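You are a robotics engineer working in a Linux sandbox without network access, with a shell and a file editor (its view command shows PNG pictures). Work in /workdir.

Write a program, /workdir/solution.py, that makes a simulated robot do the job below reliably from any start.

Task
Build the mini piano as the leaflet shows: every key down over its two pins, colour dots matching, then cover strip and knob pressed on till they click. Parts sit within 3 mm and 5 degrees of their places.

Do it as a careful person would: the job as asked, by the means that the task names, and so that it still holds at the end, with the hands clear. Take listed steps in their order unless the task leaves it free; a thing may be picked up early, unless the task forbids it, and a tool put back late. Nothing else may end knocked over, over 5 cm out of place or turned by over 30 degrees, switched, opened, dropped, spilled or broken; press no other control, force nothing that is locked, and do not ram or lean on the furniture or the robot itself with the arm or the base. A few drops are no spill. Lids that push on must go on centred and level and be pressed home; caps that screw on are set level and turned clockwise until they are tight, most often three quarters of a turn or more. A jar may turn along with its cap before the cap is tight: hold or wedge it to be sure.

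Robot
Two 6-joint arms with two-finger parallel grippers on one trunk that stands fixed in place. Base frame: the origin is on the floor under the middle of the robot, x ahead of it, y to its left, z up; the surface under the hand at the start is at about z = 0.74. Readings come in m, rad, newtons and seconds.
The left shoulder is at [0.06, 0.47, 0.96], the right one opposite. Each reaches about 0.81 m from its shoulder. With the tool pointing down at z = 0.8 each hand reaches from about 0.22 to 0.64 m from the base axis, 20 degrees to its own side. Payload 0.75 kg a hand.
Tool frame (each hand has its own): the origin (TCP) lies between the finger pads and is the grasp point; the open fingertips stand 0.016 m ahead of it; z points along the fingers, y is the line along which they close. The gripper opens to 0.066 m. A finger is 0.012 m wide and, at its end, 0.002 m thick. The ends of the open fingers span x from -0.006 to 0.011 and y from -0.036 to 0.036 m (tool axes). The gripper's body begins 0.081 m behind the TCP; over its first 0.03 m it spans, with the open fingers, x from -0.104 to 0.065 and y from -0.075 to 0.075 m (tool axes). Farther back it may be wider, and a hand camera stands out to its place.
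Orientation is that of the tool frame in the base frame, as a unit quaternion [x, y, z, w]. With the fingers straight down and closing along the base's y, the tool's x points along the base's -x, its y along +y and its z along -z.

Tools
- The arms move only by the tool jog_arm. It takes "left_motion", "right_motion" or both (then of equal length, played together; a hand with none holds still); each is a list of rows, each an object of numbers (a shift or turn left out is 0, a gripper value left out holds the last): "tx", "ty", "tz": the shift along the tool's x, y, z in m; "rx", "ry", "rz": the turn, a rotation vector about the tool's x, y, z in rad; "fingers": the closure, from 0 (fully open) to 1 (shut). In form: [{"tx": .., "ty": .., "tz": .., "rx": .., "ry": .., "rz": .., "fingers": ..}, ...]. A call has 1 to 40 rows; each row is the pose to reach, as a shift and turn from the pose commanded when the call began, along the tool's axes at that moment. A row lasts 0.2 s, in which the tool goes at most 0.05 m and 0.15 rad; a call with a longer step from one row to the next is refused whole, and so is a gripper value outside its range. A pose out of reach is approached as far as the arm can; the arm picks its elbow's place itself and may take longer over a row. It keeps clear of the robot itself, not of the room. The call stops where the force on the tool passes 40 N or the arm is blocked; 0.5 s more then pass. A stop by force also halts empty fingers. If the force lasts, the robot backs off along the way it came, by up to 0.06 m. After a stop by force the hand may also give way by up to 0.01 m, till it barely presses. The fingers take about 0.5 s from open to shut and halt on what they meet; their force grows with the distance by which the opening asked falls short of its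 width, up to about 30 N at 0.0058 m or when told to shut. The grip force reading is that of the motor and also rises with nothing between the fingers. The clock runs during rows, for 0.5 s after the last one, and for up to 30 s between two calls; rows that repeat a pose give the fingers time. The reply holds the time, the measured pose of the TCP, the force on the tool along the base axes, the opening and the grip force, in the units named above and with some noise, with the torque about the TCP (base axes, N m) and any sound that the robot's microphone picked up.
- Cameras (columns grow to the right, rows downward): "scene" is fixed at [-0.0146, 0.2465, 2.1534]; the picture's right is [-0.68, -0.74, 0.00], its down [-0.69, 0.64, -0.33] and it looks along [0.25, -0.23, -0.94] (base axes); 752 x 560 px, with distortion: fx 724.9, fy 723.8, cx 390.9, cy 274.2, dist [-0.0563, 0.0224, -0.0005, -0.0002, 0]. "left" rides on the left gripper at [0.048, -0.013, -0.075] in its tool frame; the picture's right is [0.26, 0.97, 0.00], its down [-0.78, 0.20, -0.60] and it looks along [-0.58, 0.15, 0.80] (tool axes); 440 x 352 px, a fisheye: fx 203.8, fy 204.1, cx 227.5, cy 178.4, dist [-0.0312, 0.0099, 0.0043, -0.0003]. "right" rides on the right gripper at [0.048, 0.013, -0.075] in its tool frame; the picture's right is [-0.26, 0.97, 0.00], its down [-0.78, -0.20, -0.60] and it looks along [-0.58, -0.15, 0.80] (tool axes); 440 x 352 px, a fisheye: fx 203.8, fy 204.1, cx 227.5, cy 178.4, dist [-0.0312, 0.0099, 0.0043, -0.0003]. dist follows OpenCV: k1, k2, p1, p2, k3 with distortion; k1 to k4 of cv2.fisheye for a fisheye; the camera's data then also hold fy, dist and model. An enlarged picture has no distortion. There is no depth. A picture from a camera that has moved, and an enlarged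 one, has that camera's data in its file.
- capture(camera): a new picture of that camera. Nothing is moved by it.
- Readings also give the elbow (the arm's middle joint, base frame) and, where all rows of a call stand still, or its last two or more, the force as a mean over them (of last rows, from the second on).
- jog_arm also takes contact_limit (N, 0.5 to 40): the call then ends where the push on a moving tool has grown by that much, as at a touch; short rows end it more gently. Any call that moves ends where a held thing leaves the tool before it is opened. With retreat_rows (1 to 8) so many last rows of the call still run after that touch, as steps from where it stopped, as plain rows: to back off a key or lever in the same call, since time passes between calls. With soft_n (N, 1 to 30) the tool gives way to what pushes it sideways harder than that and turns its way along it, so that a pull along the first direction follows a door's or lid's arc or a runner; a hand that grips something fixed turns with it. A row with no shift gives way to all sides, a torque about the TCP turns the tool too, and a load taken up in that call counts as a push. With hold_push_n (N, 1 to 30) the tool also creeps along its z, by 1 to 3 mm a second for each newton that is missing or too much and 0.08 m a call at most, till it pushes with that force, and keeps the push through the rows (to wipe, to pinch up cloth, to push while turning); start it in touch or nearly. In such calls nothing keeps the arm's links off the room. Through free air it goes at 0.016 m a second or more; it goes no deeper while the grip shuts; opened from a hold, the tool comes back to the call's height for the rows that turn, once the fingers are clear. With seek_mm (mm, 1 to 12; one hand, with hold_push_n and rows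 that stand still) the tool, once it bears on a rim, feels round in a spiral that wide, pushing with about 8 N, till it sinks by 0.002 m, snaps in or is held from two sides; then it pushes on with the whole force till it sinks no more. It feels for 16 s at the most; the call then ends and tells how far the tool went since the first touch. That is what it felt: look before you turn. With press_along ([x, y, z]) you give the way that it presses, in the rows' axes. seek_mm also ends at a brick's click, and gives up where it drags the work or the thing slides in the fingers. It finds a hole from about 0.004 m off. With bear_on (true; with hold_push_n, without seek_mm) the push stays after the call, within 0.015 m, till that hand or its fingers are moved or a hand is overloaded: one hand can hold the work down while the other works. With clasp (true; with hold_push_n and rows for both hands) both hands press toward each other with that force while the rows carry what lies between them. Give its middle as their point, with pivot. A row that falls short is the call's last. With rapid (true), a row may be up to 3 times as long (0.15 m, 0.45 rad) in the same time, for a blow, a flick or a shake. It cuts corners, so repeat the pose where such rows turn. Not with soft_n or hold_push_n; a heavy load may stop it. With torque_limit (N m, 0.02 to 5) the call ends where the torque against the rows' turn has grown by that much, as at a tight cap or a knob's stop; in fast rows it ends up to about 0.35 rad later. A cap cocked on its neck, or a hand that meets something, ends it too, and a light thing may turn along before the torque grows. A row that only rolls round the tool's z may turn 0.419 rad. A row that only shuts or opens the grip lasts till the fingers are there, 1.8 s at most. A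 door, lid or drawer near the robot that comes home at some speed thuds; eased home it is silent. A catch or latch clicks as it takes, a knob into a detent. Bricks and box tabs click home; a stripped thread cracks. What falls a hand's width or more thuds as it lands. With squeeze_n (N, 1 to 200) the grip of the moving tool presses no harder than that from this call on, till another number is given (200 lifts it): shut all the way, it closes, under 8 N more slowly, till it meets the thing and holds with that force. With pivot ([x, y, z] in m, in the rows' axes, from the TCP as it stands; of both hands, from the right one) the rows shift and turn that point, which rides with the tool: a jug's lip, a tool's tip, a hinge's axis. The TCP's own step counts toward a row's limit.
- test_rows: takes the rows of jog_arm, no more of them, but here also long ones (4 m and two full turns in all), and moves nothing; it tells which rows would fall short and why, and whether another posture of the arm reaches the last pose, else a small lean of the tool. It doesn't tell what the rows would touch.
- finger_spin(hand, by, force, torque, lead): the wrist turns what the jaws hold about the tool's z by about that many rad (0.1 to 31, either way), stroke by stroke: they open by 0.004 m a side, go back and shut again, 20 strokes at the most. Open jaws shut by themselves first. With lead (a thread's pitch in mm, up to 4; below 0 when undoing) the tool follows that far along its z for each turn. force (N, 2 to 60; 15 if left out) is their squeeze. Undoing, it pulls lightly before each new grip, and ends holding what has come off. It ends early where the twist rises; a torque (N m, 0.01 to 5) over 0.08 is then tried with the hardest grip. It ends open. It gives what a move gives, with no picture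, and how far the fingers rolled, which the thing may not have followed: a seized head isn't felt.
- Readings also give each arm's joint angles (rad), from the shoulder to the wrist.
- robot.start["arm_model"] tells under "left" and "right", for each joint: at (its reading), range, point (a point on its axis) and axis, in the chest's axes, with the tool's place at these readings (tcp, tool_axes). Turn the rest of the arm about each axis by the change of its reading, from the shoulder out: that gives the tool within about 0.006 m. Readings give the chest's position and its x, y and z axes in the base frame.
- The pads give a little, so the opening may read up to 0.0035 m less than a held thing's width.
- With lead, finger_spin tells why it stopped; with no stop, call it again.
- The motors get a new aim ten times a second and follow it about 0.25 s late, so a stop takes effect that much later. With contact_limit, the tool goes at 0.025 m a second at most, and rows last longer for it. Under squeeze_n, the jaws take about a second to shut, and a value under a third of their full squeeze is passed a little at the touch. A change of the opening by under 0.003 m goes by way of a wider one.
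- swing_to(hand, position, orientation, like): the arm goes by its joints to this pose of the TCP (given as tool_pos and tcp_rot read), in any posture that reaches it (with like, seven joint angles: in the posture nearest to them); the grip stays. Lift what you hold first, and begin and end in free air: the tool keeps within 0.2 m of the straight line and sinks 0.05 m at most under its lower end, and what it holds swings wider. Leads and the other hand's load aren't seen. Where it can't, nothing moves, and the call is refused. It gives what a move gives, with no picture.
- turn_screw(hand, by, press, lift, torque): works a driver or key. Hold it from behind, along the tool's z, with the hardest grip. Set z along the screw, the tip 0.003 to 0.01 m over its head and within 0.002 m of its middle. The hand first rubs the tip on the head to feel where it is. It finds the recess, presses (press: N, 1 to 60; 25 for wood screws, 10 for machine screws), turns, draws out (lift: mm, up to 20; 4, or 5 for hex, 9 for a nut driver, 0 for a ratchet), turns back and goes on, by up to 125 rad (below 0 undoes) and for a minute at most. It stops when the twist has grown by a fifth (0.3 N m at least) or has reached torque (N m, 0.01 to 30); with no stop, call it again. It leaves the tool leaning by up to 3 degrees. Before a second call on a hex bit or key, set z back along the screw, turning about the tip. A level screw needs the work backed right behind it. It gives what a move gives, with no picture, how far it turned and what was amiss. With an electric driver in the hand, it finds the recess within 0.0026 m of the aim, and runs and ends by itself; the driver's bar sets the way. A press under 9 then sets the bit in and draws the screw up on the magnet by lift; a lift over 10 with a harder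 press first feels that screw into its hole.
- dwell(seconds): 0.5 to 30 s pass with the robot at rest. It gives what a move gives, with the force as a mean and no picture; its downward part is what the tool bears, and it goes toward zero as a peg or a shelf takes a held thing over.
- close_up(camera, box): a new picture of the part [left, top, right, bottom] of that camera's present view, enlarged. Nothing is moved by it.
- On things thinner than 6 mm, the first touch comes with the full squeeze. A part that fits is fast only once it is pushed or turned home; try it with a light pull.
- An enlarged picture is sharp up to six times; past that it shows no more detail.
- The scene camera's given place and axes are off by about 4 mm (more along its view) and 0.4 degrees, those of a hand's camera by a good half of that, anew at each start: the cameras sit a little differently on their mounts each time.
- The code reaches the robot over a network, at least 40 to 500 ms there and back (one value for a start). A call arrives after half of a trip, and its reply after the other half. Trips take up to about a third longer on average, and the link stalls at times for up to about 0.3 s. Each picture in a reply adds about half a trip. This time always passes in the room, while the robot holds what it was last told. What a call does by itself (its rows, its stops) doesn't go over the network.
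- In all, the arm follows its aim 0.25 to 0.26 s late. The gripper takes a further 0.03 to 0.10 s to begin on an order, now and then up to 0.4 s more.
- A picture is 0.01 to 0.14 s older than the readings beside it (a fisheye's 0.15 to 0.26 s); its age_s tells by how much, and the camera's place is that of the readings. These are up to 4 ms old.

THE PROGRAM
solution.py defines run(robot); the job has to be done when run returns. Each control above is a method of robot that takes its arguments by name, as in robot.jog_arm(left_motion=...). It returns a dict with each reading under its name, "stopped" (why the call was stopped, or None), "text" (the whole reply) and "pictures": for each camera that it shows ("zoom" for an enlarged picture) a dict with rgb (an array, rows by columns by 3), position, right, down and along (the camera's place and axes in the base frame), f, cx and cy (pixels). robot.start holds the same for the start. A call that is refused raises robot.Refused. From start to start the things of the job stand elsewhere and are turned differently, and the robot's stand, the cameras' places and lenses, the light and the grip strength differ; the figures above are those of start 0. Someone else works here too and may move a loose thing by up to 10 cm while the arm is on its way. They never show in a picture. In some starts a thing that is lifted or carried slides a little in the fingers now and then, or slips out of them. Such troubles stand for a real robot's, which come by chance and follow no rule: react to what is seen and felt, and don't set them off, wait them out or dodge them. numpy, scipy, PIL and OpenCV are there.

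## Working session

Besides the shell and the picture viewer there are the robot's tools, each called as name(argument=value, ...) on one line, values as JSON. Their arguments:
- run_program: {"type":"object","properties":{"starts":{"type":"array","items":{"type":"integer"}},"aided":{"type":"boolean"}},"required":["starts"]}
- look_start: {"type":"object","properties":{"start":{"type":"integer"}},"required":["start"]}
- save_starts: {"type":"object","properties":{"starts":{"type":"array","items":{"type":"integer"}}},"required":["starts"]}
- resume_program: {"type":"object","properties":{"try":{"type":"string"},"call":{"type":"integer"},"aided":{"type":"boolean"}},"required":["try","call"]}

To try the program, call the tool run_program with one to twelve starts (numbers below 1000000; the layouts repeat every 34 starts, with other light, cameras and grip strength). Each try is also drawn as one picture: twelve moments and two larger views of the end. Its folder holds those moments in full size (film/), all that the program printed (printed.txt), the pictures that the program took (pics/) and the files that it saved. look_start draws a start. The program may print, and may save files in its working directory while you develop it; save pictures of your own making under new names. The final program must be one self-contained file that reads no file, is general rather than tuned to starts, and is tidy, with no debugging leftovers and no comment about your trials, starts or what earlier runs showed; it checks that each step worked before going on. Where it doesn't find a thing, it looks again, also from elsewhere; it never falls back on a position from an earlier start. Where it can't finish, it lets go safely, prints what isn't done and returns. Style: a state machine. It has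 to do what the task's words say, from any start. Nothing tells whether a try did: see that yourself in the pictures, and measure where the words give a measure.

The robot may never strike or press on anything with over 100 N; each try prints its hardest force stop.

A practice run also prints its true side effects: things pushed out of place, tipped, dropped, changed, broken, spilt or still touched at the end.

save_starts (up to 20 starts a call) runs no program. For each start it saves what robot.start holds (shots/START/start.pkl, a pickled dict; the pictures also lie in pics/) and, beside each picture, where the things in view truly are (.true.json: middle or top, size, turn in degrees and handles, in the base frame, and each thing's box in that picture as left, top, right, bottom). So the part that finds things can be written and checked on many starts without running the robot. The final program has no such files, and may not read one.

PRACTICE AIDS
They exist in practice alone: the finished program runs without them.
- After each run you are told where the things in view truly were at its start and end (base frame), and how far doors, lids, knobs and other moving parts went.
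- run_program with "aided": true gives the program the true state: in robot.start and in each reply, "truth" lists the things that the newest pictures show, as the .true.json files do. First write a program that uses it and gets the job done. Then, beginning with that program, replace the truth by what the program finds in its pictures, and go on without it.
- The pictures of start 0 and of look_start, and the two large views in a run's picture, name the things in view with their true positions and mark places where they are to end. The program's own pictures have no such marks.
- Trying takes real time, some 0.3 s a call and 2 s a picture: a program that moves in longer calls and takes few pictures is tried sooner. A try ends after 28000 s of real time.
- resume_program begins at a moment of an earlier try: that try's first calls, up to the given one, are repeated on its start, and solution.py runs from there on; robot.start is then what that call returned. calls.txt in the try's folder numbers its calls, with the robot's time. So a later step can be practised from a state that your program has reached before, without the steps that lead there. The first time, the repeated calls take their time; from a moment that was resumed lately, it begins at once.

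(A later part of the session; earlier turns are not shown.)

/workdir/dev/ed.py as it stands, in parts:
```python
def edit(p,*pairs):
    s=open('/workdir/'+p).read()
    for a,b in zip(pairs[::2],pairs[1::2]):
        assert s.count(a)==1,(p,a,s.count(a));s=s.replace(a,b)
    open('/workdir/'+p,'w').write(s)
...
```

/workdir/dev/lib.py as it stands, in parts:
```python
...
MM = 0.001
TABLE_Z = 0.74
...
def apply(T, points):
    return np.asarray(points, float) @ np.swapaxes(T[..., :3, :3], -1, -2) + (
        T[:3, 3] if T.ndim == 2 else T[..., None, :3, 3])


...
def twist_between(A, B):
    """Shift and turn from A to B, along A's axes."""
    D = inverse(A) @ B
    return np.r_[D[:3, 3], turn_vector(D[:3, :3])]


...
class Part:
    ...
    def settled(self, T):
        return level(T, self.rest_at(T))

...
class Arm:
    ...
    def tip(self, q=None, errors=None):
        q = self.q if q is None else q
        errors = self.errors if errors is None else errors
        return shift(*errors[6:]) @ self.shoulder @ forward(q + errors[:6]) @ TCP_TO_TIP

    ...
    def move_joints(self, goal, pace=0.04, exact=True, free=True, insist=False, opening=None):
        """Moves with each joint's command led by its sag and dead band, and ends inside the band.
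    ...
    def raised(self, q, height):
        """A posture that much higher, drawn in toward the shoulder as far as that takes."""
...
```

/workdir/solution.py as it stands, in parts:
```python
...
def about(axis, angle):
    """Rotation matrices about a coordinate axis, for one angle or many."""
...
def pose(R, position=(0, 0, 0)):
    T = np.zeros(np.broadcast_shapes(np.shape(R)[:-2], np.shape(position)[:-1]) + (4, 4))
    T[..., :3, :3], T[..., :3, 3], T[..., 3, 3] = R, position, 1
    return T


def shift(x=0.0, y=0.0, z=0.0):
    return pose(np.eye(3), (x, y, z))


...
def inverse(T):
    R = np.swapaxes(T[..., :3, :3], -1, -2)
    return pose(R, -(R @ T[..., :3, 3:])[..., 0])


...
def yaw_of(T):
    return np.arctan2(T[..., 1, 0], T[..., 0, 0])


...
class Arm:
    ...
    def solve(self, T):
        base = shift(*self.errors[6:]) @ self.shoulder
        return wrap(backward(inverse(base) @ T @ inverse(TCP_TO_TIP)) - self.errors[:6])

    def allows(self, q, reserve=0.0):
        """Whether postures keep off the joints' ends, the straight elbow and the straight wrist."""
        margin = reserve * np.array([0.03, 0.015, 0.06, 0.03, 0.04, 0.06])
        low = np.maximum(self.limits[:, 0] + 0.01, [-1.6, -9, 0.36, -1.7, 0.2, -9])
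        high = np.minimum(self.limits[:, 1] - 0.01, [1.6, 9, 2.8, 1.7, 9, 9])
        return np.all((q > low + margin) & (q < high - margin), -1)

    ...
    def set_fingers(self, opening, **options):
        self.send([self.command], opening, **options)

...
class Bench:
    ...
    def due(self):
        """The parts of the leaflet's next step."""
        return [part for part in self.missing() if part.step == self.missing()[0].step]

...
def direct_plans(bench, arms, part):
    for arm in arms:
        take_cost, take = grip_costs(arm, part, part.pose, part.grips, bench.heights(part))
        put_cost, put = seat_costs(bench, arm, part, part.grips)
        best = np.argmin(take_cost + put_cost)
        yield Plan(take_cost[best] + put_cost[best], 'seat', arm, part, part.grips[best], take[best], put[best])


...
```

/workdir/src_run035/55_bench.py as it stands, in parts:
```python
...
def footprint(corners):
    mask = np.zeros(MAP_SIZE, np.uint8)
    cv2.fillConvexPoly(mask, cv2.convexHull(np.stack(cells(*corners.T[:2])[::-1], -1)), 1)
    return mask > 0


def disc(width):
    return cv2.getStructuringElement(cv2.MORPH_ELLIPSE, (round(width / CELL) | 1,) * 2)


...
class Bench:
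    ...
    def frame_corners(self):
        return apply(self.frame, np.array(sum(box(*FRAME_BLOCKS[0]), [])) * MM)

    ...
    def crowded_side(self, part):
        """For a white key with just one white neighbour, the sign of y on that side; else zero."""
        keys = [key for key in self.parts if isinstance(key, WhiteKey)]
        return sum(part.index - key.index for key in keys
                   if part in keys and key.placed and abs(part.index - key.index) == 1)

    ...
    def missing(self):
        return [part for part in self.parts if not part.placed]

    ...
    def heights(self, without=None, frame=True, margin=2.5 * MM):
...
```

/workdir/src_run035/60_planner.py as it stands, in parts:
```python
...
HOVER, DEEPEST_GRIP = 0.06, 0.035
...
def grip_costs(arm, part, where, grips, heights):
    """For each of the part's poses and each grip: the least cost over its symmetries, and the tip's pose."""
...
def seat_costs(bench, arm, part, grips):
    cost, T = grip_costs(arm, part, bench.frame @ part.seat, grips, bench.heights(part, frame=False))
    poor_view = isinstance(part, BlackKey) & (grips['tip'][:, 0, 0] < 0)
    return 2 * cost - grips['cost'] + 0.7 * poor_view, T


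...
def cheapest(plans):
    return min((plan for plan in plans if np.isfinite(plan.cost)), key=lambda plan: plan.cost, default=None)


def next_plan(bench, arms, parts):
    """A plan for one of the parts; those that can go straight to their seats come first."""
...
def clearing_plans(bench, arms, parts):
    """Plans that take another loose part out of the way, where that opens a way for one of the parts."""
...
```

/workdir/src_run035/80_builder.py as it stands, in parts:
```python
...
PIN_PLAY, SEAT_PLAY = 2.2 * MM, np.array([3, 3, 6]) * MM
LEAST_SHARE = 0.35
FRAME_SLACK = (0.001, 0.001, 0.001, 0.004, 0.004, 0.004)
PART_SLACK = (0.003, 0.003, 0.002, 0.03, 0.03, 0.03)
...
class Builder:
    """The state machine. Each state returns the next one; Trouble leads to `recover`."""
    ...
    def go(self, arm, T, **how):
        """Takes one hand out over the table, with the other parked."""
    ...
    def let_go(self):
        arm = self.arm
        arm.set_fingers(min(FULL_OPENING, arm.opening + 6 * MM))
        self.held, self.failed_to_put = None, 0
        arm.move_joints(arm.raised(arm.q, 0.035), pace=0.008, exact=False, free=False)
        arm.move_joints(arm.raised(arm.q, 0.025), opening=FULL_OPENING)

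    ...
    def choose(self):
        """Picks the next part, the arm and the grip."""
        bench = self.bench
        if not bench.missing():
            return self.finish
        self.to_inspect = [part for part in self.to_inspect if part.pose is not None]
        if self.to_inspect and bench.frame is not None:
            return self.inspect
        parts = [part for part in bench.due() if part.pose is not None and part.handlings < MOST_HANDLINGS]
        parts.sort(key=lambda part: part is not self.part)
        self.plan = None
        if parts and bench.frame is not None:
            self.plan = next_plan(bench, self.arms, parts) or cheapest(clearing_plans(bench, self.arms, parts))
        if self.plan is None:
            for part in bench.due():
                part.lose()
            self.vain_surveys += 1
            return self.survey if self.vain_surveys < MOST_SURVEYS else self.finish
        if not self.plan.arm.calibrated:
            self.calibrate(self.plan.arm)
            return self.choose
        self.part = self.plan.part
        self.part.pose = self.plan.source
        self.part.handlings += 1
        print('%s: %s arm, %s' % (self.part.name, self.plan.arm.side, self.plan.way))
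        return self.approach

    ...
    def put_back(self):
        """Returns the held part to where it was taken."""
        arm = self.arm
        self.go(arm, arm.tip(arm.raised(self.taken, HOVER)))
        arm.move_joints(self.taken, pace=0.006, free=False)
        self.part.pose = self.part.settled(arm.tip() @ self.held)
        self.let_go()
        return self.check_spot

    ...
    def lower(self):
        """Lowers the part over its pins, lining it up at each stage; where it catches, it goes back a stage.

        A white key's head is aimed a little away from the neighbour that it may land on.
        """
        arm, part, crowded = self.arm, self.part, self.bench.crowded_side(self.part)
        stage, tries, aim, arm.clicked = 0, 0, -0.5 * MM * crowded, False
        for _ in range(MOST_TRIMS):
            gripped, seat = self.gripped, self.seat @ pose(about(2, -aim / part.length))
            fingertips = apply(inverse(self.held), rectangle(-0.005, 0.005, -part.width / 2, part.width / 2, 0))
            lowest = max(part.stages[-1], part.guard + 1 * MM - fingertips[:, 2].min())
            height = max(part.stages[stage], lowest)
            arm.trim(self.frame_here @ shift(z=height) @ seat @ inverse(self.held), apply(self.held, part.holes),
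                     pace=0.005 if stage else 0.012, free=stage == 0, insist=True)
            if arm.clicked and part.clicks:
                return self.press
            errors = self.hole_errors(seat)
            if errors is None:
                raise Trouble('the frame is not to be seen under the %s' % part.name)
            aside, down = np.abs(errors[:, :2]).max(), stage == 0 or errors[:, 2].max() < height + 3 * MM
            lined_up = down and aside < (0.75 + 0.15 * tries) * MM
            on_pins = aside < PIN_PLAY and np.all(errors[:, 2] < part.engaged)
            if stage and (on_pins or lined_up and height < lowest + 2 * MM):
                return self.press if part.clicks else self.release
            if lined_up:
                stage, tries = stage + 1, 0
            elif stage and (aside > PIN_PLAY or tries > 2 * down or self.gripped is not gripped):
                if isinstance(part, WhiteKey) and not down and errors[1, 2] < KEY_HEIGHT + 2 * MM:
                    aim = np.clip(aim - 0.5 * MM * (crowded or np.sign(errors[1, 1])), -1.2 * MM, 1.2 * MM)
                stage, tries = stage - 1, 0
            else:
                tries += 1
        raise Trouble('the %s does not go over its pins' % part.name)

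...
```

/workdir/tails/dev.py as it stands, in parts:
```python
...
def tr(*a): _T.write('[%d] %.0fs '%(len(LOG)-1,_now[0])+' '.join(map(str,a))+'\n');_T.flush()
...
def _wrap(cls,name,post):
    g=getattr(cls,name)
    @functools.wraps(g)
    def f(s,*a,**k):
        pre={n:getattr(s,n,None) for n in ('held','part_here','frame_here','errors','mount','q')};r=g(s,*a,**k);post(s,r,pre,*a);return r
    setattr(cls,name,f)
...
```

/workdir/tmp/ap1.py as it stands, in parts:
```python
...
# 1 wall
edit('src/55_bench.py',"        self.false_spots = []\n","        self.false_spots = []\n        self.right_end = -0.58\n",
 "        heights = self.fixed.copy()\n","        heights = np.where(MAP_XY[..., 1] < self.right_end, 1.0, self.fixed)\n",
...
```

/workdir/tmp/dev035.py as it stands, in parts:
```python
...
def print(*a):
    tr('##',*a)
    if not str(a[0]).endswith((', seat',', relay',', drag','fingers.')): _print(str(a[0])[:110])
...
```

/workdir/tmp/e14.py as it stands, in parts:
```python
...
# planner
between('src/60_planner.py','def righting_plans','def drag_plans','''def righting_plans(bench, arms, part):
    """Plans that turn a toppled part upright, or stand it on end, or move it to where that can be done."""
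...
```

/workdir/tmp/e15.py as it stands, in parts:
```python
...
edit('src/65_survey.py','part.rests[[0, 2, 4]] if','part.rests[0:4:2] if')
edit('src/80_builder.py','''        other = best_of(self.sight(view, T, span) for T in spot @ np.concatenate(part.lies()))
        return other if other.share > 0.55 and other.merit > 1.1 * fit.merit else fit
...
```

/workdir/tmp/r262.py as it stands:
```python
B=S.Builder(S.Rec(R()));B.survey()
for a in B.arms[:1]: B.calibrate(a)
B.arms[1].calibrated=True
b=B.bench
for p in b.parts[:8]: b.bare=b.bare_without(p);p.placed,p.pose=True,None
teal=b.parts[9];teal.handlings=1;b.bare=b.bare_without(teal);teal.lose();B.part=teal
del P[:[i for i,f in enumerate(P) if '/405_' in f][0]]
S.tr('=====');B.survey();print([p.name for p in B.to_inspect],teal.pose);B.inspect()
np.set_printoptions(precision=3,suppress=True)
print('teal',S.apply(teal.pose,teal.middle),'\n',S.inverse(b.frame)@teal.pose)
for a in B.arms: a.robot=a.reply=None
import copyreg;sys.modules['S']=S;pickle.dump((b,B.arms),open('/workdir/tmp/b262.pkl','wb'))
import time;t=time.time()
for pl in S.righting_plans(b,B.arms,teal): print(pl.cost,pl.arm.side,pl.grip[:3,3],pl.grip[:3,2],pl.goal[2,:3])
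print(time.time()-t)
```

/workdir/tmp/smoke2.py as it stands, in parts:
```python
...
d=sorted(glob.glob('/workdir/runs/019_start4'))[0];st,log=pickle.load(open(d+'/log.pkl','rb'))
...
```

```bash
cd /workdir; python3 - <<'E'
import sys;sys.path.insert(0,'dev')
from ed import *
edit('src/55_bench.py','''def disc(width):''','''def lying_on(corners, parts):
    """Those of the loose parts that reach into the ground plan of the corners."""
    ground = footprint(corners)
    return [part for part in parts if part.pose is not None and ground[footprint(apply(part.pose, part.corners))].any()]


def disc(width):''')
edit('src/60_planner.py','''    cost, T = grip_costs(arm, part, bench.frame @ part.seat, grips, bench.heights(part, frame=False))
''','''    seat = bench.frame @ part.seat
    cost, T = grip_costs(arm, part, seat, grips, bench.heights(part, frame=False))
    if any(other is not part for other in lying_on(apply(seat, part.corners), bench.missing())):
        cost[:] = np.inf
''')
p='src/80_builder.py'
edit(p,'''        """Picks the next part, the arm and the grip."""''','''        """Picks the next part, the arm and the grip. A part that has fallen on the piano comes first."""''')
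edit(p,'''            self.plan = next_plan(bench, self.arms, parts) or cheapest(clearing_plans(bench, self.arms, parts))
''','''            self.plan = (next_plan(bench, self.arms, lying_on(bench.frame_corners(), parts))
                         or next_plan(bench, self.arms, parts) or cheapest(clearing_plans(bench, self.arms, parts)))
''')
edit(p,'''        """Returns the held part to where it was taken."""
        arm = self.arm
        self.go(arm, arm.tip(arm.raised(self.taken, HOVER)))
        arm.move_joints(self.taken, pace=0.006, free=False)
        self.part.pose = self.part.settled(arm.tip() @ self.held)
        self.let_go()
''','''        """Returns the held part to where it was taken. If it has turned in the fingers, it touches down sooner."""
        arm, part = self.arm, self.part
        lowest = apply(arm.tip(self.taken) @ self.held, part.corners)[:, 2].min()
        down = arm.raised(self.taken, max(0, TABLE_Z - 4 * MM - lowest))
        self.go(arm, arm.tip(arm.raised(down, HOVER)))
        try:
            arm.move_joints(down, pace=0.006, free=False)
        finally:
            part.pose = part.settled(arm.tip() @ self.held)
            self.let_go()
''')
edit(p,'''        A white key's head is aimed a little away from the neighbour that it may land on.
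        """
        arm, part, crowded = self.arm, self.part, self.bench.crowded_side(self.part)
''','''        A white key's head is aimed a little away from the neighbour that it may land on.
        A part that keeps turning in the fingers is not pushed on.
        """
        arm, part, crowded, at_first = self.arm, self.part, self.bench.crowded_side(self.part), self.held
''')
edit(p,'''                return self.press if part.clicks else self.release
            if lined_up:
''','''                return self.press if part.clicks else self.release
            if np.linalg.norm(twist_between(at_first, self.held)[3:]) > MOST_TURN_IN_HAND:
                break
            if lined_up:
''')
edit(p,"LEAST_SHARE = 0.35\n","LEAST_SHARE, MOST_TURN_IN_HAND = 0.35, 0.45\n")
E
ls tails; cat tails/inject.py
python3 - <<'E'
# cumulative in-hand turn during successful lowers in earlier runs
import glob,re,numpy as np
ok=[];bad=[]
for f in glob.glob('/workdir/runs/0[23]*/trace.txt'):
    if int(f.split('/')[-2][:3])<27: continue
    acc=None
    for l in open(f):
        if '-> lower' in l: acc=np.zeros(3);mx=0
        elif acc is not None and ' load ' in l:
            v=[float(x) for x in l.split('[')[2].split(']')[0].split()];acc+=v[3:];mx=max(mx,np.linalg.norm(acc))
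        elif acc is not None and ('-> release' in l or '-> press' in l): ok.append(mx);acc=None
        elif acc is not None and 'Trouble' in l: bad.append(mx);acc=None
print(len(ok),np.sort(ok)[-14:].round(),np.sort(bad).round())
E
```

```text
aid.py
c1.py
dev.py
drop.py
inject.py
rec.py
spill.py
t1.py
t2.py
t3.py
topple.py
_rng=[None];_seen=set()
_lu=Builder.line_up
@functools.wraps(_lu)
def line_up(s):
    a,p,b=s.arm,s.part,s.bench
    if _rng[0] is None: _rng[0]=np.random.default_rng(int(abs(s.robot.start['pictures']['scene']['f'])*1000))
    r=_rng[0]
    if id(p) not in _seen:
        _seen.add(id(p))
        if r.random()<(.75 if p.step in (3,4) else .45):
            far=r.random()<.6
            for k in range(20):
                G=shift(*r.uniform(-1,1,2)*(.03,.06)*far,HOVER+r.uniform(0,.02)*far)@s.plan.goal@inverse(s.held)@pose(about(2,r.uniform(-.8,.8)*far))
                if a.allows(a.solve(G),1): break
            s.go(a,G);T=inverse(b.frame)@a.tip()@s.held
            a.set_fingers(a.opening+.004);s.robot.dwell(seconds=.5);a.set_fingers(0);a.look()
            tr('@@ drop',p.name,T[:3,3]*1e3,'%.2f'%yaw_of(T));s.troubles-=1
            return s.recover
    return _lu(s)
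Builder.line_up=line_up
_wrap(Survey,'find_on_piano',lambda s,e,p,part:tr(' on piano',None if part.pose is None else ((inverse(s.bench.frame)@part.pose)[:3,3]*1e3,part.pose[2,:3],yaw_of(part.pose))))
_wrap(Builder,'inspect',lambda s,e,p:tr(' inspected',s.part.placed,None if s.part.pose is None else ((inverse(s.bench.frame)@s.part.pose)[:3,3]*1e3,s.part.pose[2,:3]*10)))
_looks=Builder.looks
def looks(s):
    g=_looks(s)
    return islice(g,2) if _seen else g
Builder.looks=looks
MOST_SURVEYS=1;MOST_TROUBLES=6
_fi=Builder.finish
@functools.wraps(_fi)
def finish(s):
    if s.bench.missing() and s.held is None:
        a=s.arms[0];T,c=viewpoints(s.bench,a,apply(s.bench.frame,FRAME_MIDDLE),.2);s.go(a,T[c.argmin()]);a.look();tr('@@ cam',a.camera().ravel().tolist())
    tr('@@ placed',[int(p.placed) for p in s.bench.parts])
    return _fi(s)
Builder.finish=finish
SNAP=[]
_fop=Survey.find_on_piano
def fop(s,part):
    SNAP.append((s.view.index,len(LOG),s.bench.frame,[p.placed for p in s.bench.parts],s.bench.parts.index(part)));pickle.dump(SNAP,open('snap.pkl','wb'));return _fop(s,part)
Survey.find_on_piano=fop
748 [127. 127. 128. 129. 157. 158. 159. 167. 174. 184. 194. 219. 256. 267.] [   0.    0.    8.   17.   18.   24.   38.   84.   93.  178.  190.  404.
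  475.  532.  620.  652.  715.  770. 1060.]
```

```bash
cd /workdir; sed -i 's/LEAST_SHARE, MOST_TURN_IN_HAND = 0.35, 0.45/LEAST_SHARE = 0.35\nMOST_TURN_IN_HAND = 0.35/' src/80_builder.py
cat > tails/inject2.py <<'E'
_rng=[None];_dropped={};_pb=[]
_lu=Builder.line_up
@functools.wraps(_lu)
def line_up(s):
    a,p,b=s.arm,s.part,s.bench
    if _rng[0] is None: _rng[0]=np.random.default_rng(int(abs(s.robot.start['pictures']['scene']['f'])*1000))
    r=_rng[0]
    if not _pb:
        _pb.append(1);tr('@@ put back');return s.put_back
    if p.step in (1,2) and p.step not in _dropped:
        _dropped[p.step]=p
        for k in range(20):
            G=shift(r.uniform(-.02,.02),r.uniform(-.06,.02),HOVER+r.uniform(0,.02))@s.plan.goal@inverse(s.held)@pose(about(2,r.uniform(-.3,.3)))
            if a.allows(a.solve(G),1): break
        s.go(a,G);T=inverse(b.frame)@a.tip()@s.held
        a.set_fingers(a.opening+.004);s.robot.dwell(seconds=.5);a.set_fingers(0)
        tr('@@ drop',p.name,T[:3,3]*1e3,'%.2f'%yaw_of(T))
        return s.recover
    return _lu(s)
Builder.line_up=line_up
_wrap(Survey,'find_on_piano',lambda s,e,p,part:tr('@@ on piano',None if part.pose is None else ((inverse(s.bench.frame)@part.pose)[:3,3]*1e3,part.pose[2,:3],yaw_of(part.pose))))
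_wrap(Builder,'inspect',lambda s,e,p:tr('@@ inspected',s.part.placed,None if s.part.pose is None else ((inverse(s.bench.frame)@s.part.pose)[:3,3]*1e3,s.part.pose[2,:3]*10)))
_ch=Builder.choose
@functools.wraps(_ch)
def choose(s):
    if len(LOG)>640 or len(_dropped)==2 and all(p.placed for p in _dropped.values()):
        tr('@@ end',[p.placed for p in _dropped.values()]);return s.finish
    if any(p.fallen for p in s.bench.missing()) and not s.to_inspect:
        keep=[(a.robot,a.reply) for a in s.arms]
        pickle.dump((s.bench.frame,s.bench.bare,s.bench.fixed.astype(np.float32),s.bench.right_end,[(p.placed,p.pose) for p in s.bench.parts],[(a.errors,a.mount) for a in s.arms]),open('snap%d.pkl'%len(LOG),'wb'))
    return _ch(s)
Builder.choose=choose
MOST_SURVEYS=2
E
export OMP_NUM_THREADS=1; python3 build.py tails/dev.py; cp solution.py tmp/dev037.py
sed -i 's/^import copyreg.*$//; s/^for a in B.arms: a.robot=a.reply=None$//' tmp/r262.py; cat >> tmp/r262.py <<'E'
t=time.time();B.choose();print(B.part.name,B.plan.way,time.time()-t);t=time.time();print([[round(float(p.cost),1) for p in S.direct_plans(b,B.arms,k)] for k in b.due()],time.time()-t)
E
python3 tmp/replay.py 036_start262 999 /workdir/tmp/dev037.py /workdir/tmp/r262.py | tail -2; python3 tmp/smoke2.py put_back lower finish 2>&1 | tail -4 | cut -c1-150
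python3 build.py tails/dev.py tails/inject2.py; timeout 200 python3 tmp/smoke.py 030_start202 100 | tail -1; grep -c CRASH tmp/smoke/trace.txt
```

```text
teal key relay 0.4824488162994385
[[inf, inf], [inf, inf], [inf, inf], [inf, inf], [inf, inf]] 0.07116532325744629
True finish -> None
False put_back -> check_spot
False lower Trouble the black key is not to be seen in the fingers
False finish -> None
smoke done
0
```

run_program(starts=[270,271,272,273,274,275,276,277])

```text
start 270: the program ran to its end; ended at 1195 s after 678 calls; force stops 0; side effects: none; picture: runs/038_start270/film.png
truly, at the start (base frame, m): red-dot piano key middle [0.319, 0.053, 0.748], turned -92.0 degrees; orange-dot piano key middle [0.386, -0.423, 0.748], turned 90.0 degrees; yellow-dot piano key middle [0.489, 0.152, 0.748], turned -90.0 degrees; green-dot piano key middle [0.316, 0.153, 0.748], turned 117.0 degrees; teal-dot piano key middle [0.319, -0.469, 0.748], turned -91.0 degrees; blue-dot piano key middle [0.446, -0.022, 0.748], turned -96.0 degrees; purple-dot piano key middle [0.572, -0.017, 0.748], turned 19.0 degrees; pink-dot piano key middle [0.347, -0.379, 0.748], turned -89.0 degrees; black piano key middle [0.372, 0.087, 0.753], turned -92.0 degrees; black piano key middle [0.412, 0.232, 0.753], turned 74.0 degrees; black piano key middle [0.499, 0.09, 0.753], turned -75.0 degrees; black piano key middle [0.369, -0.535, 0.753], turned 111.0 degrees; black piano key middle [0.562, -0.436, 0.753], turned 36.0 degrees; cover strip middle [0.279, -0.177, 0.749], turned -93.0 degrees; volume knob middle [0.563, -0.294, 0.749], turned 119.0 degrees; memory stick box middle [0.285, 0.265, 0.748], turned -8.0 degrees
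truly, at the end (base frame, m): red-dot piano key middle [0.4, -0.144, 0.774], turned -88.0 degrees; orange-dot piano key middle [0.296, 0.029, 0.748], turned 59.0 degrees; yellow-dot piano key middle [0.489, 0.152, 0.748], turned -90.0 degrees; green-dot piano key middle [0.316, 0.153, 0.748], turned 117.0 degrees; teal-dot piano key middle [0.319, -0.469, 0.748], turned -91.0 degrees; blue-dot piano key middle [0.446, -0.022, 0.748], turned -96.0 degrees; purple-dot piano key middle [0.572, -0.017, 0.748], turned 19.0 degrees; pink-dot piano key middle [0.347, -0.379, 0.748], turned -89.0 degrees; black piano key middle [0.435, -0.193, 0.773], turned -90.0 degrees; black piano key middle [0.435, -0.123, 0.773], turned -90.0 degrees; black piano key middle [0.435, -0.152, 0.774], turned -89.0 degrees; black piano key middle [0.435, -0.247, 0.773], turned -90.0 degrees; black piano key middle [0.435, -0.22, 0.773], turned -90.0 degrees; cover strip middle [0.279, -0.177, 0.749], turned -93.0 degrees; volume knob middle [0.563, -0.294, 0.749], turned 119.0 degrees; brown mailer right front ear middle [0.272, 0.46, 0.741], turned to -0.0 degrees (shut 90.0, open 0.0)
truly, parts that move: brown mailer right front ear turns from 90 (shut) to 0 (open) degrees: -0 at the start, -0 to -0 on the way, -0 at the end; brown mailer right outer wall turns from 90 (shut) to 0 (open) degrees: -0 at the start, -0 to -0 on the way, -0 at the end; brown mailer front wall turns from 90 (shut) to 0 (open) degrees: -0 at the start, -0 to -0 on the way, -0 at the end
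Trouble in lower: the orange key does not go over its pins
Trouble in lower: the orange key does not go over its pins
Trouble in lower: the orange key does not go over its pins
Trouble in lower: the orange key does not go over its pins
Trouble in lower: the orange key does not go over its pins
Not fitted: red key, orange key, yellow key, green key, teal key, blue key, purple key, pink key, cover strip,
t 1195 cpu 146 calls 678 mem 351

start 271: the program ran to its end; ended at 1414 s after 674 calls; force stops 0; side effects: none; picture: runs/038_start271/film.png
truly, at the start (base frame, m): red-dot piano key middle [0.346, 0.066, 0.748], turned -75.0 degrees; orange-dot piano key middle [0.619, -0.428, 0.748], turned -97.0 degrees; yellow-dot piano key middle [0.518, 0.202, 0.748], turned 12.0 degrees; green-dot piano key middle [0.45, 0.197, 0.748], turned 0.0 degrees; teal-dot piano key middle [0.353, -0.498, 0.748], turned -125.0 degrees; blue-dot piano key middle [0.345, -0.012, 0.748], turned -92.0 degrees; purple-dot piano key middle [0.607, 0.053, 0.748], turned -99.0 degrees; pink-dot piano key middle [0.321, -0.266, 0.748], turned -10.0 degrees; black piano key middle [0.307, -0.097, 0.753], turned 168.0 degrees; black piano key middle [0.571, -0.017, 0.753], turned -98.0 degrees; black piano key middle [0.632, 0.141, 0.753], turned -122.0 degrees; black piano key middle [0.469, -0.353, 0.753], turned -100.0 degrees; black piano key middle [0.484, -0.415, 0.753], turned 96.0 degrees; cover strip middle [0.599, -0.188, 0.749], turned 98.0 degrees; volume knob middle [0.561, -0.359, 0.749], turned -142.0 degrees; piano frame middle [0.463, -0.182, 0.768], turned -90.0 degrees
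truly, at the end (base frame, m): red-dot piano key middle [0.466, -0.112, 0.768], turned -91.0 degrees; orange-dot piano key middle [0.466, -0.136, 0.768], turned -90.0 degrees; yellow-dot piano key middle [0.465, -0.16, 0.768], turned -90.0 degrees; green-dot piano key middle [0.45, 0.197, 0.748], turned 0.0 degrees; teal-dot piano key middle [0.464, -0.206, 0.79], turned -93.0 degrees; blue-dot piano key middle [0.345, -0.012, 0.748], turned -92.0 degrees; purple-dot piano key middle [0.607, 0.053, 0.748], turned -99.0 degrees; pink-dot piano key middle [0.321, -0.266, 0.748], turned -10.0 degrees; black piano key middle [0.486, -0.191, 0.774], turned -91.0 degrees; black piano key middle [0.487, -0.151, 0.773], turned -90.0 degrees; black piano key middle [0.487, -0.122, 0.773], turned -91.0 degrees; black piano key middle [0.486, -0.219, 0.774], turned -90.0 degrees; black piano key middle [0.485, -0.245, 0.773], turned -90.0 degrees; cover strip middle [0.599, -0.188, 0.749], turned 98.0 degrees; volume knob middle [0.561, -0.359, 0.749], turned -142.0 degrees; brown mailer right front ear middle [0.322, 0.46, 0.741], turned to -0.0 degrees (shut 90.0, open 0.0)
truly, parts that move: brown mailer right front ear turns from 90 (shut) to 0 (open) degrees: -0 at the start, -0 to -0 on the way, -0 at the end
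Trouble in lower: the orange key does not go over its pins
Not fitted: green key, teal key, blue key, purple key, pink key, cover strip, knob.
t 1414 cpu 318 calls 674 mem 405

start 272: the program ran to its end; ended at 1202 s after 651 calls; force stops 0; side effects: none; picture: runs/038_start272/film.png
truly, at the start (base frame, m): red-dot piano key middle [0.237, 0.063, 0.748], turned -82.0 degrees; orange-dot piano key middle [0.415, -0.424, 0.748], turned -96.0 degrees; yellow-dot piano key middle [0.52, 0.209, 0.748], turned 4.0 degrees; green-dot piano key middle [0.333, 0.185, 0.748], turned -98.0 degrees; teal-dot piano key middle [0.353, -0.601, 0.748], turned 135.0 degrees; blue-dot piano key middle [0.295, -0.017, 0.748], turned -82.0 degrees; purple-dot piano key middle [0.489, 0.073, 0.748], turned 79.0 degrees; pink-dot piano key middle [0.266, -0.398, 0.748], turned -55.0 degrees; black piano key middle [0.323, 0.115, 0.753], turned -79.0 degrees; black piano key middle [0.544, -0.117, 0.753], turned 18.0 degrees; black piano key middle [0.481, -0.095, 0.753], turned -164.0 degrees; black piano key middle [0.539, -0.487, 0.753], turned -117.0 degrees; black piano key middle [0.474, -0.334, 0.753], turned -86.0 degrees; cover strip middle [0.237, -0.185, 0.749], turned -87.0 degrees; volume knob middle [0.326, -0.511, 0.749], turned 125.0 degrees; piano frame middle [0.363, -0.182, 0.768], turned -90.0 degrees
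truly, at the end (base frame, m): red-dot piano key middle [0.41, -0.111, 0.793], turned -97.0 degrees; orange-dot piano key middle [0.369, -0.132, 0.768], turned -92.0 degrees; yellow-dot piano key middle [0.368, -0.156, 0.768], turned -91.0 degrees; green-dot piano key middle [0.333, 0.185, 0.748], turned -98.0 degrees; teal-dot piano key middle [0.353, -0.601, 0.748], turned 135.0 degrees; blue-dot piano key middle [0.295, -0.017, 0.748], turned -82.0 degrees; purple-dot piano key middle [0.489, 0.073, 0.748], turned 79.0 degrees; pink-dot piano key middle [0.266, -0.398, 0.748], turned -55.0 degrees; black piano key middle [0.389, -0.119, 0.773], turned -91.0 degrees; black piano key middle [0.388, -0.147, 0.773], turned -92.0 degrees; black piano key middle [0.387, -0.189, 0.773], turned -91.0 degrees; black piano key middle [0.386, -0.242, 0.773], turned -91.0 degrees; black piano key middle [0.387, -0.216, 0.773], turned -91.0 degrees; cover strip middle [0.237, -0.185, 0.749], turned -87.0 degrees; volume knob middle [0.326, -0.511, 0.749], turned 125.0 degrees; brown mailer right outer wall middle [0.315, 0.444, 0.741], turned to -0.0 degrees (shut 90.0, open 0.0)
truly, parts that move: brown mailer right outer wall turns from 90 (shut) to 0 (open) degrees: -0 at the start, -0 to -0 on the way, -0 at the end
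Trouble in lower: the orange key does not go over its pins
Trouble in lower: the orange key does not go over its pins
Trouble in lower: the orange key does not go over its pins
Not fitted: red key, green key, teal key, blue key, purple key, pink key, cover strip, knob.
t 1202 cpu 179 calls 651 mem 389

start 273: the program ran to its end; ended at 1428 s after 606 calls; force stops 0; side effects: none; picture: runs/038_start273/film.png
truly, at the start (base frame, m): red-dot piano key middle [0.303, 0.098, 0.748], turned -94.0 degrees; orange-dot piano key middle [0.523, -0.306, 0.748], turned -87.0 degrees; yellow-dot piano key middle [0.55, 0.263, 0.748], turned -43.0 degrees; green-dot piano key middle [0.322, 0.23, 0.748], turned -84.0 degrees; teal-dot piano key middle [0.244, -0.463, 0.748], turned 169.0 degrees; blue-dot piano key middle [0.387, 0.041, 0.748], turned -85.0 degrees; purple-dot piano key middle [0.591, 0.121, 0.748], turned 176.0 degrees; pink-dot piano key middle [0.361, -0.463, 0.748], turned 177.0 degrees; black piano key middle [0.324, 0.159, 0.753], turned -85.0 degrees; black piano key middle [0.523, 0.022, 0.753], turned -92.0 degrees; black piano key middle [0.453, 0.132, 0.753], turned -79.0 degrees; black piano key middle [0.297, -0.3, 0.753], turned -76.0 degrees; black piano key middle [0.535, -0.506, 0.753], turned 150.0 degrees; cover strip middle [0.269, -0.11, 0.749], turned -82.0 degrees; volume knob middle [0.443, -0.37, 0.749], turned -174.0 degrees; piano frame middle [0.413, -0.132, 0.768], turned -90.0 degrees
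truly, at the end (base frame, m): red-dot piano key middle [0.519, -0.223, 0.768], turned -120.0 degrees; orange-dot piano key middle [0.501, -0.24, 0.785], turned -114.0 degrees; yellow-dot piano key middle [0.51, -0.324, 0.792], turned -131.0 degrees; green-dot piano key middle [0.322, 0.23, 0.748], turned -84.0 degrees; teal-dot piano key middle [0.244, -0.463, 0.748], turned 169.0 degrees; blue-dot piano key middle [0.387, 0.041, 0.748], turned -85.0 degrees; purple-dot piano key middle [0.591, 0.121, 0.748], turned 176.0 degrees; pink-dot piano key middle [0.361, -0.463, 0.748], turned 177.0 degrees; black piano key middle [0.532, -0.24, 0.774], turned -120.0 degrees; black piano key middle [0.497, -0.301, 0.773], turned -120.0 degrees; black piano key middle [0.518, -0.266, 0.774], turned -119.0 degrees; black piano key middle [0.484, -0.325, 0.773], turned -120.0 degrees; black piano key middle [0.471, -0.348, 0.773], turned -120.0 degrees; cover strip middle [0.269, -0.11, 0.749], turned -82.0 degrees; volume knob middle [0.432, -0.412, 0.749], turned 157.0 degrees; brown mailer right front ear middle [0.272, 0.51, 0.741], turned to -0.0 degrees (shut 90.0, open 0.0)
truly, parts that move: brown mailer right front ear turns from 90 (shut) to 0 (open) degrees: -0 at the start, -0 to -0 on the way, -0 at the end; brown mailer right outer wall turns from 90 (shut) to 0 (open) degrees: -0 at the start, -0 to -0 on the way, -0 at the end; brown mailer right inner wall turns from 90 (shut) to 0 (open) degrees: 0 at the start, 0 to 0 on the way, 0 at the end; brown mailer right wall top turns from 90 (shut) to 0 (open) degrees: 0 at the start, 0 to 0 on the way, 0 at the end; brown mailer front wall turns from 90 (shut) to 0 (open) degrees: -0 at the start, -0 to -0 on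 the way, -0 at the end
The yellow key is not down on its seat.
Trouble in line_up: the right arm was stopped: stopped in row 1 (right hand): the held thing left the tool; th
Not fitted: orange key, yellow key, green key, teal key, blue key, purple key, pink key, cover strip, knob.
t 1428 cpu 358 calls 606 mem 390

start 274: the program ran to its end; ended at 1312 s after 655 calls; force stops 0; side effects: none; picture: runs/038_start274/film.png
truly, at the start (base frame, m): red-dot piano key middle [0.317, 0.001, 0.748], turned -94.0 degrees; orange-dot piano key middle [0.245, -0.57, 0.748], turned 179.0 degrees; yellow-dot piano key middle [0.44, 0.172, 0.748], turned 1.0 degrees; green-dot piano key middle [0.31, 0.123, 0.748], turned -117.0 degrees; teal-dot piano key middle [0.584, -0.481, 0.748], turned 74.0 degrees; blue-dot piano key middle [0.322, -0.048, 0.748], turned -89.0 degrees; purple-dot piano key middle [0.586, -0.055, 0.748], turned -156.0 degrees; pink-dot piano key middle [0.418, -0.431, 0.748], turned -97.0 degrees; black piano key middle [0.432, 0.056, 0.753], turned -94.0 degrees; black piano key middle [0.449, 0.007, 0.753], turned -103.0 degrees; black piano key middle [0.541, 0.097, 0.753], turned -13.0 degrees; black piano key middle [0.283, -0.434, 0.753], turned 51.0 degrees; black piano key middle [0.554, -0.379, 0.753], turned -123.0 degrees; cover strip middle [0.273, -0.194, 0.749], turned -100.0 degrees; volume knob middle [0.616, -0.209, 0.749], turned 144.0 degrees; piano frame middle [0.413, -0.232, 0.768], turned -90.0 degrees
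truly, at the end (base frame, m): red-dot piano key middle [0.426, -0.246, 0.785], turned 176.0 degrees; orange-dot piano key middle [0.295, -0.419, 0.748], turned -179.0 degrees; yellow-dot piano key middle [0.44, 0.172, 0.748], turned 1.0 degrees; green-dot piano key middle [0.31, 0.123, 0.748], turned -117.0 degrees; teal-dot piano key middle [0.584, -0.481, 0.748], turned 74.0 degrees; blue-dot piano key middle [0.322, -0.048, 0.748], turned -89.0 degrees; purple-dot piano key middle [0.586, -0.055, 0.748], turned -156.0 degrees; pink-dot piano key middle [0.418, -0.431, 0.748], turned -96.0 degrees; black piano key middle [0.435, -0.225, 0.773], turned -89.0 degrees; black piano key middle [0.438, -0.348, 0.773], turned -88.0 degrees; black piano key middle [0.437, -0.321, 0.773], turned -88.0 degrees; black piano key middle [0.422, -0.274, 0.773], turned 2.0 degrees; black piano key middle [0.436, -0.295, 0.773], turned -88.0 degrees; cover strip middle [0.273, -0.194, 0.749], turned -100.0 degrees; volume knob middle [0.616, -0.209, 0.749], turned 144.0 degrees; brown mailer right front ear middle [0.272, 0.41, 0.741], turned to -0.0 degrees (shut 90.0, open 0.0)
truly, parts that move: brown mailer front wall turns from 90 (shut) to 0 (open) degrees: -0 at the start, -0 to -0 on the way, -0 at the end; brown mailer right front ear turns from 90 (shut) to 0 (open) degrees: -0 at the start, -0 to -0 on the way, -0 at the end; brown mailer right inner wall turns from 90 (shut) to 0 (open) degrees: 0 at the start, 0 to 0 on the way, 0 at the end
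Trouble in grasp: the right arm was stopped: stopped in row 11 (right hand): the held thing left the tool; the
Trouble in grasp: the right arm was stopped: stopped in row 9 (right hand): the held thing left the tool; the 
Trouble in grasp: the right arm was stopped: out of reach
Trouble in lower: the orange key does not go over its pins
Trouble in lower: the orange key does not go over its pins
Trouble in lower: the orange key does not go over its pins
Trouble in lower: the orange key does not go over its pins
Trouble in lower: the orange key does not go over its pins
Trouble in lower: the orange key does not go over its pins
Trouble in lower: the orange key does not go over its pins
Trouble in lower: the orange key does not go over its pins
Not fitted: red key, orange key, yellow key, green key, teal key, blue key, purple key, pink key, cover strip,
t 1312 cpu 125 calls 655 mem 375

start 275: the program ran to its end; ended at 1449 s after 677 calls; force stops 0; side effects: none; picture: runs/038_start275/film.png
truly, at the start (base frame, m): red-dot piano key middle [0.404, 0.162, 0.748], turned -94.0 degrees; orange-dot piano key middle [0.512, -0.361, 0.748], turned 97.0 degrees; yellow-dot piano key middle [0.443, 0.248, 0.748], turned -99.0 degrees; green-dot piano key middle [0.588, 0.286, 0.748], turned -31.0 degrees; teal-dot piano key middle [0.445, -0.479, 0.748], turned 140.0 degrees; blue-dot piano key middle [0.415, 0.097, 0.748], turned -85.0 degrees; purple-dot piano key middle [0.608, 0.185, 0.748], turned -86.0 degrees; pink-dot piano key middle [0.349, -0.365, 0.748], turned -87.0 degrees; black piano key middle [0.288, 0.168, 0.753], turned 164.0 degrees; black piano key middle [0.617, 0.081, 0.753], turned 18.0 degrees; black piano key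 middle [0.618, -0.019, 0.753], turned -123.0 degrees; black piano key middle [0.33, -0.249, 0.753], turned -29.0 degrees; black piano key middle [0.618, -0.165, 0.753], turned -8.0 degrees; cover strip middle [0.305, -0.06, 0.749], turned -89.0 degrees; volume knob middle [0.564, -0.286, 0.749], turned 142.0 degrees; piano frame middle [0.463, -0.082, 0.768], turned -90.0 degrees
truly, at the end (base frame, m): red-dot piano key middle [0.468, -0.008, 0.768], turned -92.0 degrees; orange-dot piano key middle [0.466, -0.031, 0.768], turned -92.0 degrees; yellow-dot piano key middle [0.466, -0.055, 0.768], turned -92.0 degrees; green-dot piano key middle [0.588, 0.286, 0.748], turned -31.0 degrees; teal-dot piano key middle [0.465, -0.101, 0.768], turned -92.0 degrees; blue-dot piano key middle [0.415, 0.097, 0.748], turned -85.0 degrees; purple-dot piano key middle [0.608, 0.185, 0.748], turned -86.0 degrees; pink-dot piano key middle [0.349, -0.365, 0.748], turned -87.0 degrees; black piano key middle [0.488, -0.018, 0.773], turned -91.0 degrees; black piano key middle [0.487, -0.046, 0.773], turned -91.0 degrees; black piano key middle [0.486, -0.087, 0.773], turned -92.0 degrees; black piano key middle [0.484, -0.14, 0.773], turned -92.0 degrees; black piano key middle [0.485, -0.114, 0.773], turned -92.0 degrees; cover strip middle [0.305, -0.06, 0.749], turned -89.0 degrees; volume knob middle [0.564, -0.286, 0.749], turned 142.0 degrees; brown mailer right front ear middle [0.322, 0.56, 0.741], turned to -0.0 degrees (shut 90.0, open 0.0)
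truly, parts that move: brown mailer right front ear turns from 90 (shut) to 0 (open) degrees: -0 at the start, -0 to -0 on the way, -0 at the end
Trouble in lower: the orange key does not go over its pins
Not fitted: green key, teal key, blue key, purple key, pink key, cover strip, knob.
t 1449 cpu 398 calls 677 mem 414

start 276: the program ran to its end; ended at 1404 s after 661 calls; force stops 0; side effects: none; picture: runs/038_start276/film.png
truly, at the start (base frame, m): red-dot piano key middle [0.378, 0.11, 0.748], turned -91.0 degrees; orange-dot piano key middle [0.525, -0.488, 0.748], turned -89.0 degrees; yellow-dot piano key middle [0.601, 0.184, 0.748], turned 97.0 degrees; green-dot piano key middle [0.367, 0.181, 0.748], turned -75.0 degrees; teal-dot piano key middle [0.559, -0.331, 0.748], turned -99.0 degrees; blue-dot piano key middle [0.43, 0.041, 0.748], turned -100.0 degrees; purple-dot piano key middle [0.604, 0.115, 0.748], turned -109.0 degrees; pink-dot piano key middle [0.31, -0.352, 0.748], turned 170.0 degrees; black piano key middle [0.386, 0.265, 0.753], turned -87.0 degrees; black piano key middle [0.622, -0.103, 0.753], turned -172.0 degrees; black piano key middle [0.6, 0.289, 0.753], turned -81.0 degrees; black piano key middle [0.378, -0.544, 0.753], turned -104.0 degrees; black piano key middle [0.42, -0.336, 0.753], turned -8.0 degrees; cover strip middle [0.318, -0.122, 0.749], turned -95.0 degrees; volume knob middle [0.663, -0.242, 0.749], turned -80.0 degrees; piano frame middle [0.463, -0.132, 0.768], turned -90.0 degrees
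truly, at the end (base frame, m): red-dot piano key middle [0.464, -0.065, 0.768], turned -90.0 degrees; orange-dot piano key middle [0.464, -0.088, 0.768], turned -90.0 degrees; yellow-dot piano key middle [0.464, -0.112, 0.768], turned -90.0 degrees; green-dot piano key middle [0.367, 0.181, 0.748], turned -75.0 degrees; teal-dot piano key middle [0.463, -0.185, 0.777], turned -90.0 degrees; blue-dot piano key middle [0.442, -0.367, 0.748], turned 166.0 degrees; purple-dot piano key middle [0.604, 0.115, 0.748], turned -109.0 degrees; pink-dot piano key middle [0.31, -0.352, 0.748], turned 170.0 degrees; black piano key middle [0.484, -0.102, 0.773], turned -90.0 degrees; black piano key middle [0.484, -0.144, 0.773], turned -89.0 degrees; black piano key middle [0.484, -0.074, 0.773], turned -90.0 degrees; black piano key middle [0.485, -0.17, 0.774], turned -91.0 degrees; black piano key middle [0.484, -0.198, 0.773], turned -89.0 degrees; cover strip middle [0.318, -0.122, 0.749], turned -95.0 degrees; volume knob middle [0.663, -0.242, 0.749], turned -80.0 degrees; brown mailer right front ear middle [0.322, 0.51, 0.741], turned to -0.0 degrees (shut 90.0, open 0.0)
truly, parts that move: brown mailer right front ear turns from 90 (shut) to 0 (open) degrees: -0 at the start, -0 to -0 on the way, -0 at the end; brown mailer right outer wall turns from 90 (shut) to 0 (open) degrees: -0 at the start, -0 to -0 on the way, -0 at the end
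Trouble in lower: the blue key does not go over its pins
Trouble in lower: the blue key is not to be seen in the fingers
Trouble in lower: the blue key does not go over its pins
Trouble in lower: the blue key is not to be seen in the fingers
Trouble in lower: the blue key is not to be seen in the fingers
Not fitted: green key, teal key, blue key, purple key, pink key, cover strip, knob.
t 1404 cpu 194 calls 661 mem 392

start 277: the program ran to its end; ended at 997 s after 474 calls; force stops 0; side effects: none; picture: runs/038_start277/film.png
truly, at the start (base frame, m): red-dot piano key middle [0.379, 0.022, 0.748], turned -88.0 degrees; orange-dot piano key middle [0.567, -0.415, 0.748], turned -105.0 degrees; yellow-dot piano key middle [0.592, 0.111, 0.748], turned 88.0 degrees; green-dot piano key middle [0.342, 0.153, 0.748], turned -98.0 degrees; teal-dot piano key middle [0.371, -0.609, 0.748], turned 146.0 degrees; blue-dot piano key middle [0.363, -0.044, 0.748], turned -109.0 degrees; purple-dot piano key middle [0.548, -0.036, 0.748], turned -67.0 degrees; pink-dot piano key middle [0.381, -0.466, 0.748], turned -73.0 degrees; black piano key middle [0.338, 0.08, 0.753], turned -66.0 degrees; black piano key middle [0.623, 0.155, 0.753], turned 87.0 degrees; black piano key middle [0.657, 0.051, 0.753], turned -88.0 degrees; black piano key middle [0.589, -0.509, 0.753], turned -90.0 degrees; black piano key middle [0.582, -0.194, 0.753], turned 15.0 degrees; cover strip middle [0.31, -0.304, 0.749], turned -94.0 degrees; volume knob middle [0.433, -0.402, 0.749], turned 171.0 degrees; piano frame middle [0.463, -0.232, 0.768], turned -90.0 degrees
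truly, at the end (base frame, m): red-dot piano key middle [0.464, -0.164, 0.768], turned -90.0 degrees; orange-dot piano key middle [0.464, -0.188, 0.768], turned -90.0 degrees; yellow-dot piano key middle [0.464, -0.212, 0.768], turned -90.0 degrees; green-dot piano key middle [0.342, 0.153, 0.748], turned -98.0 degrees; teal-dot piano key middle [0.464, -0.259, 0.768], turned -90.0 degrees; blue-dot piano key middle [0.363, -0.044, 0.748], turned -109.0 degrees; purple-dot piano key middle [0.548, -0.036, 0.748], turned -67.0 degrees; pink-dot piano key middle [0.381, -0.466, 0.748], turned -73.0 degrees; black piano key middle [0.485, -0.202, 0.773], turned -90.0 degrees; black piano key middle [0.485, -0.174, 0.773], turned -90.0 degrees; black piano key middle [0.485, -0.243, 0.773], turned -90.0 degrees; black piano key middle [0.485, -0.297, 0.773], turned -90.0 degrees; black piano key middle [0.485, -0.27, 0.773], turned -90.0 degrees; cover strip middle [0.31, -0.304, 0.749], turned -94.0 degrees; volume knob middle [0.433, -0.402, 0.749], turned 171.0 degrees; brown mailer front wall middle [0.321, 0.52, 0.741], turned to -0.0 degrees (shut 90.0, open 0.0)
truly, parts that move: brown mailer front wall turns from 90 (shut) to 0 (open) degrees: -0 at the start, -0 to -0 on the way, -0 at the end
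Trouble in grasp: the yellow key is not under the hand
Not fitted: green key, blue key, purple key, pink key, cover strip, knob.
t 996 cpu 112 calls 474 mem 375
```

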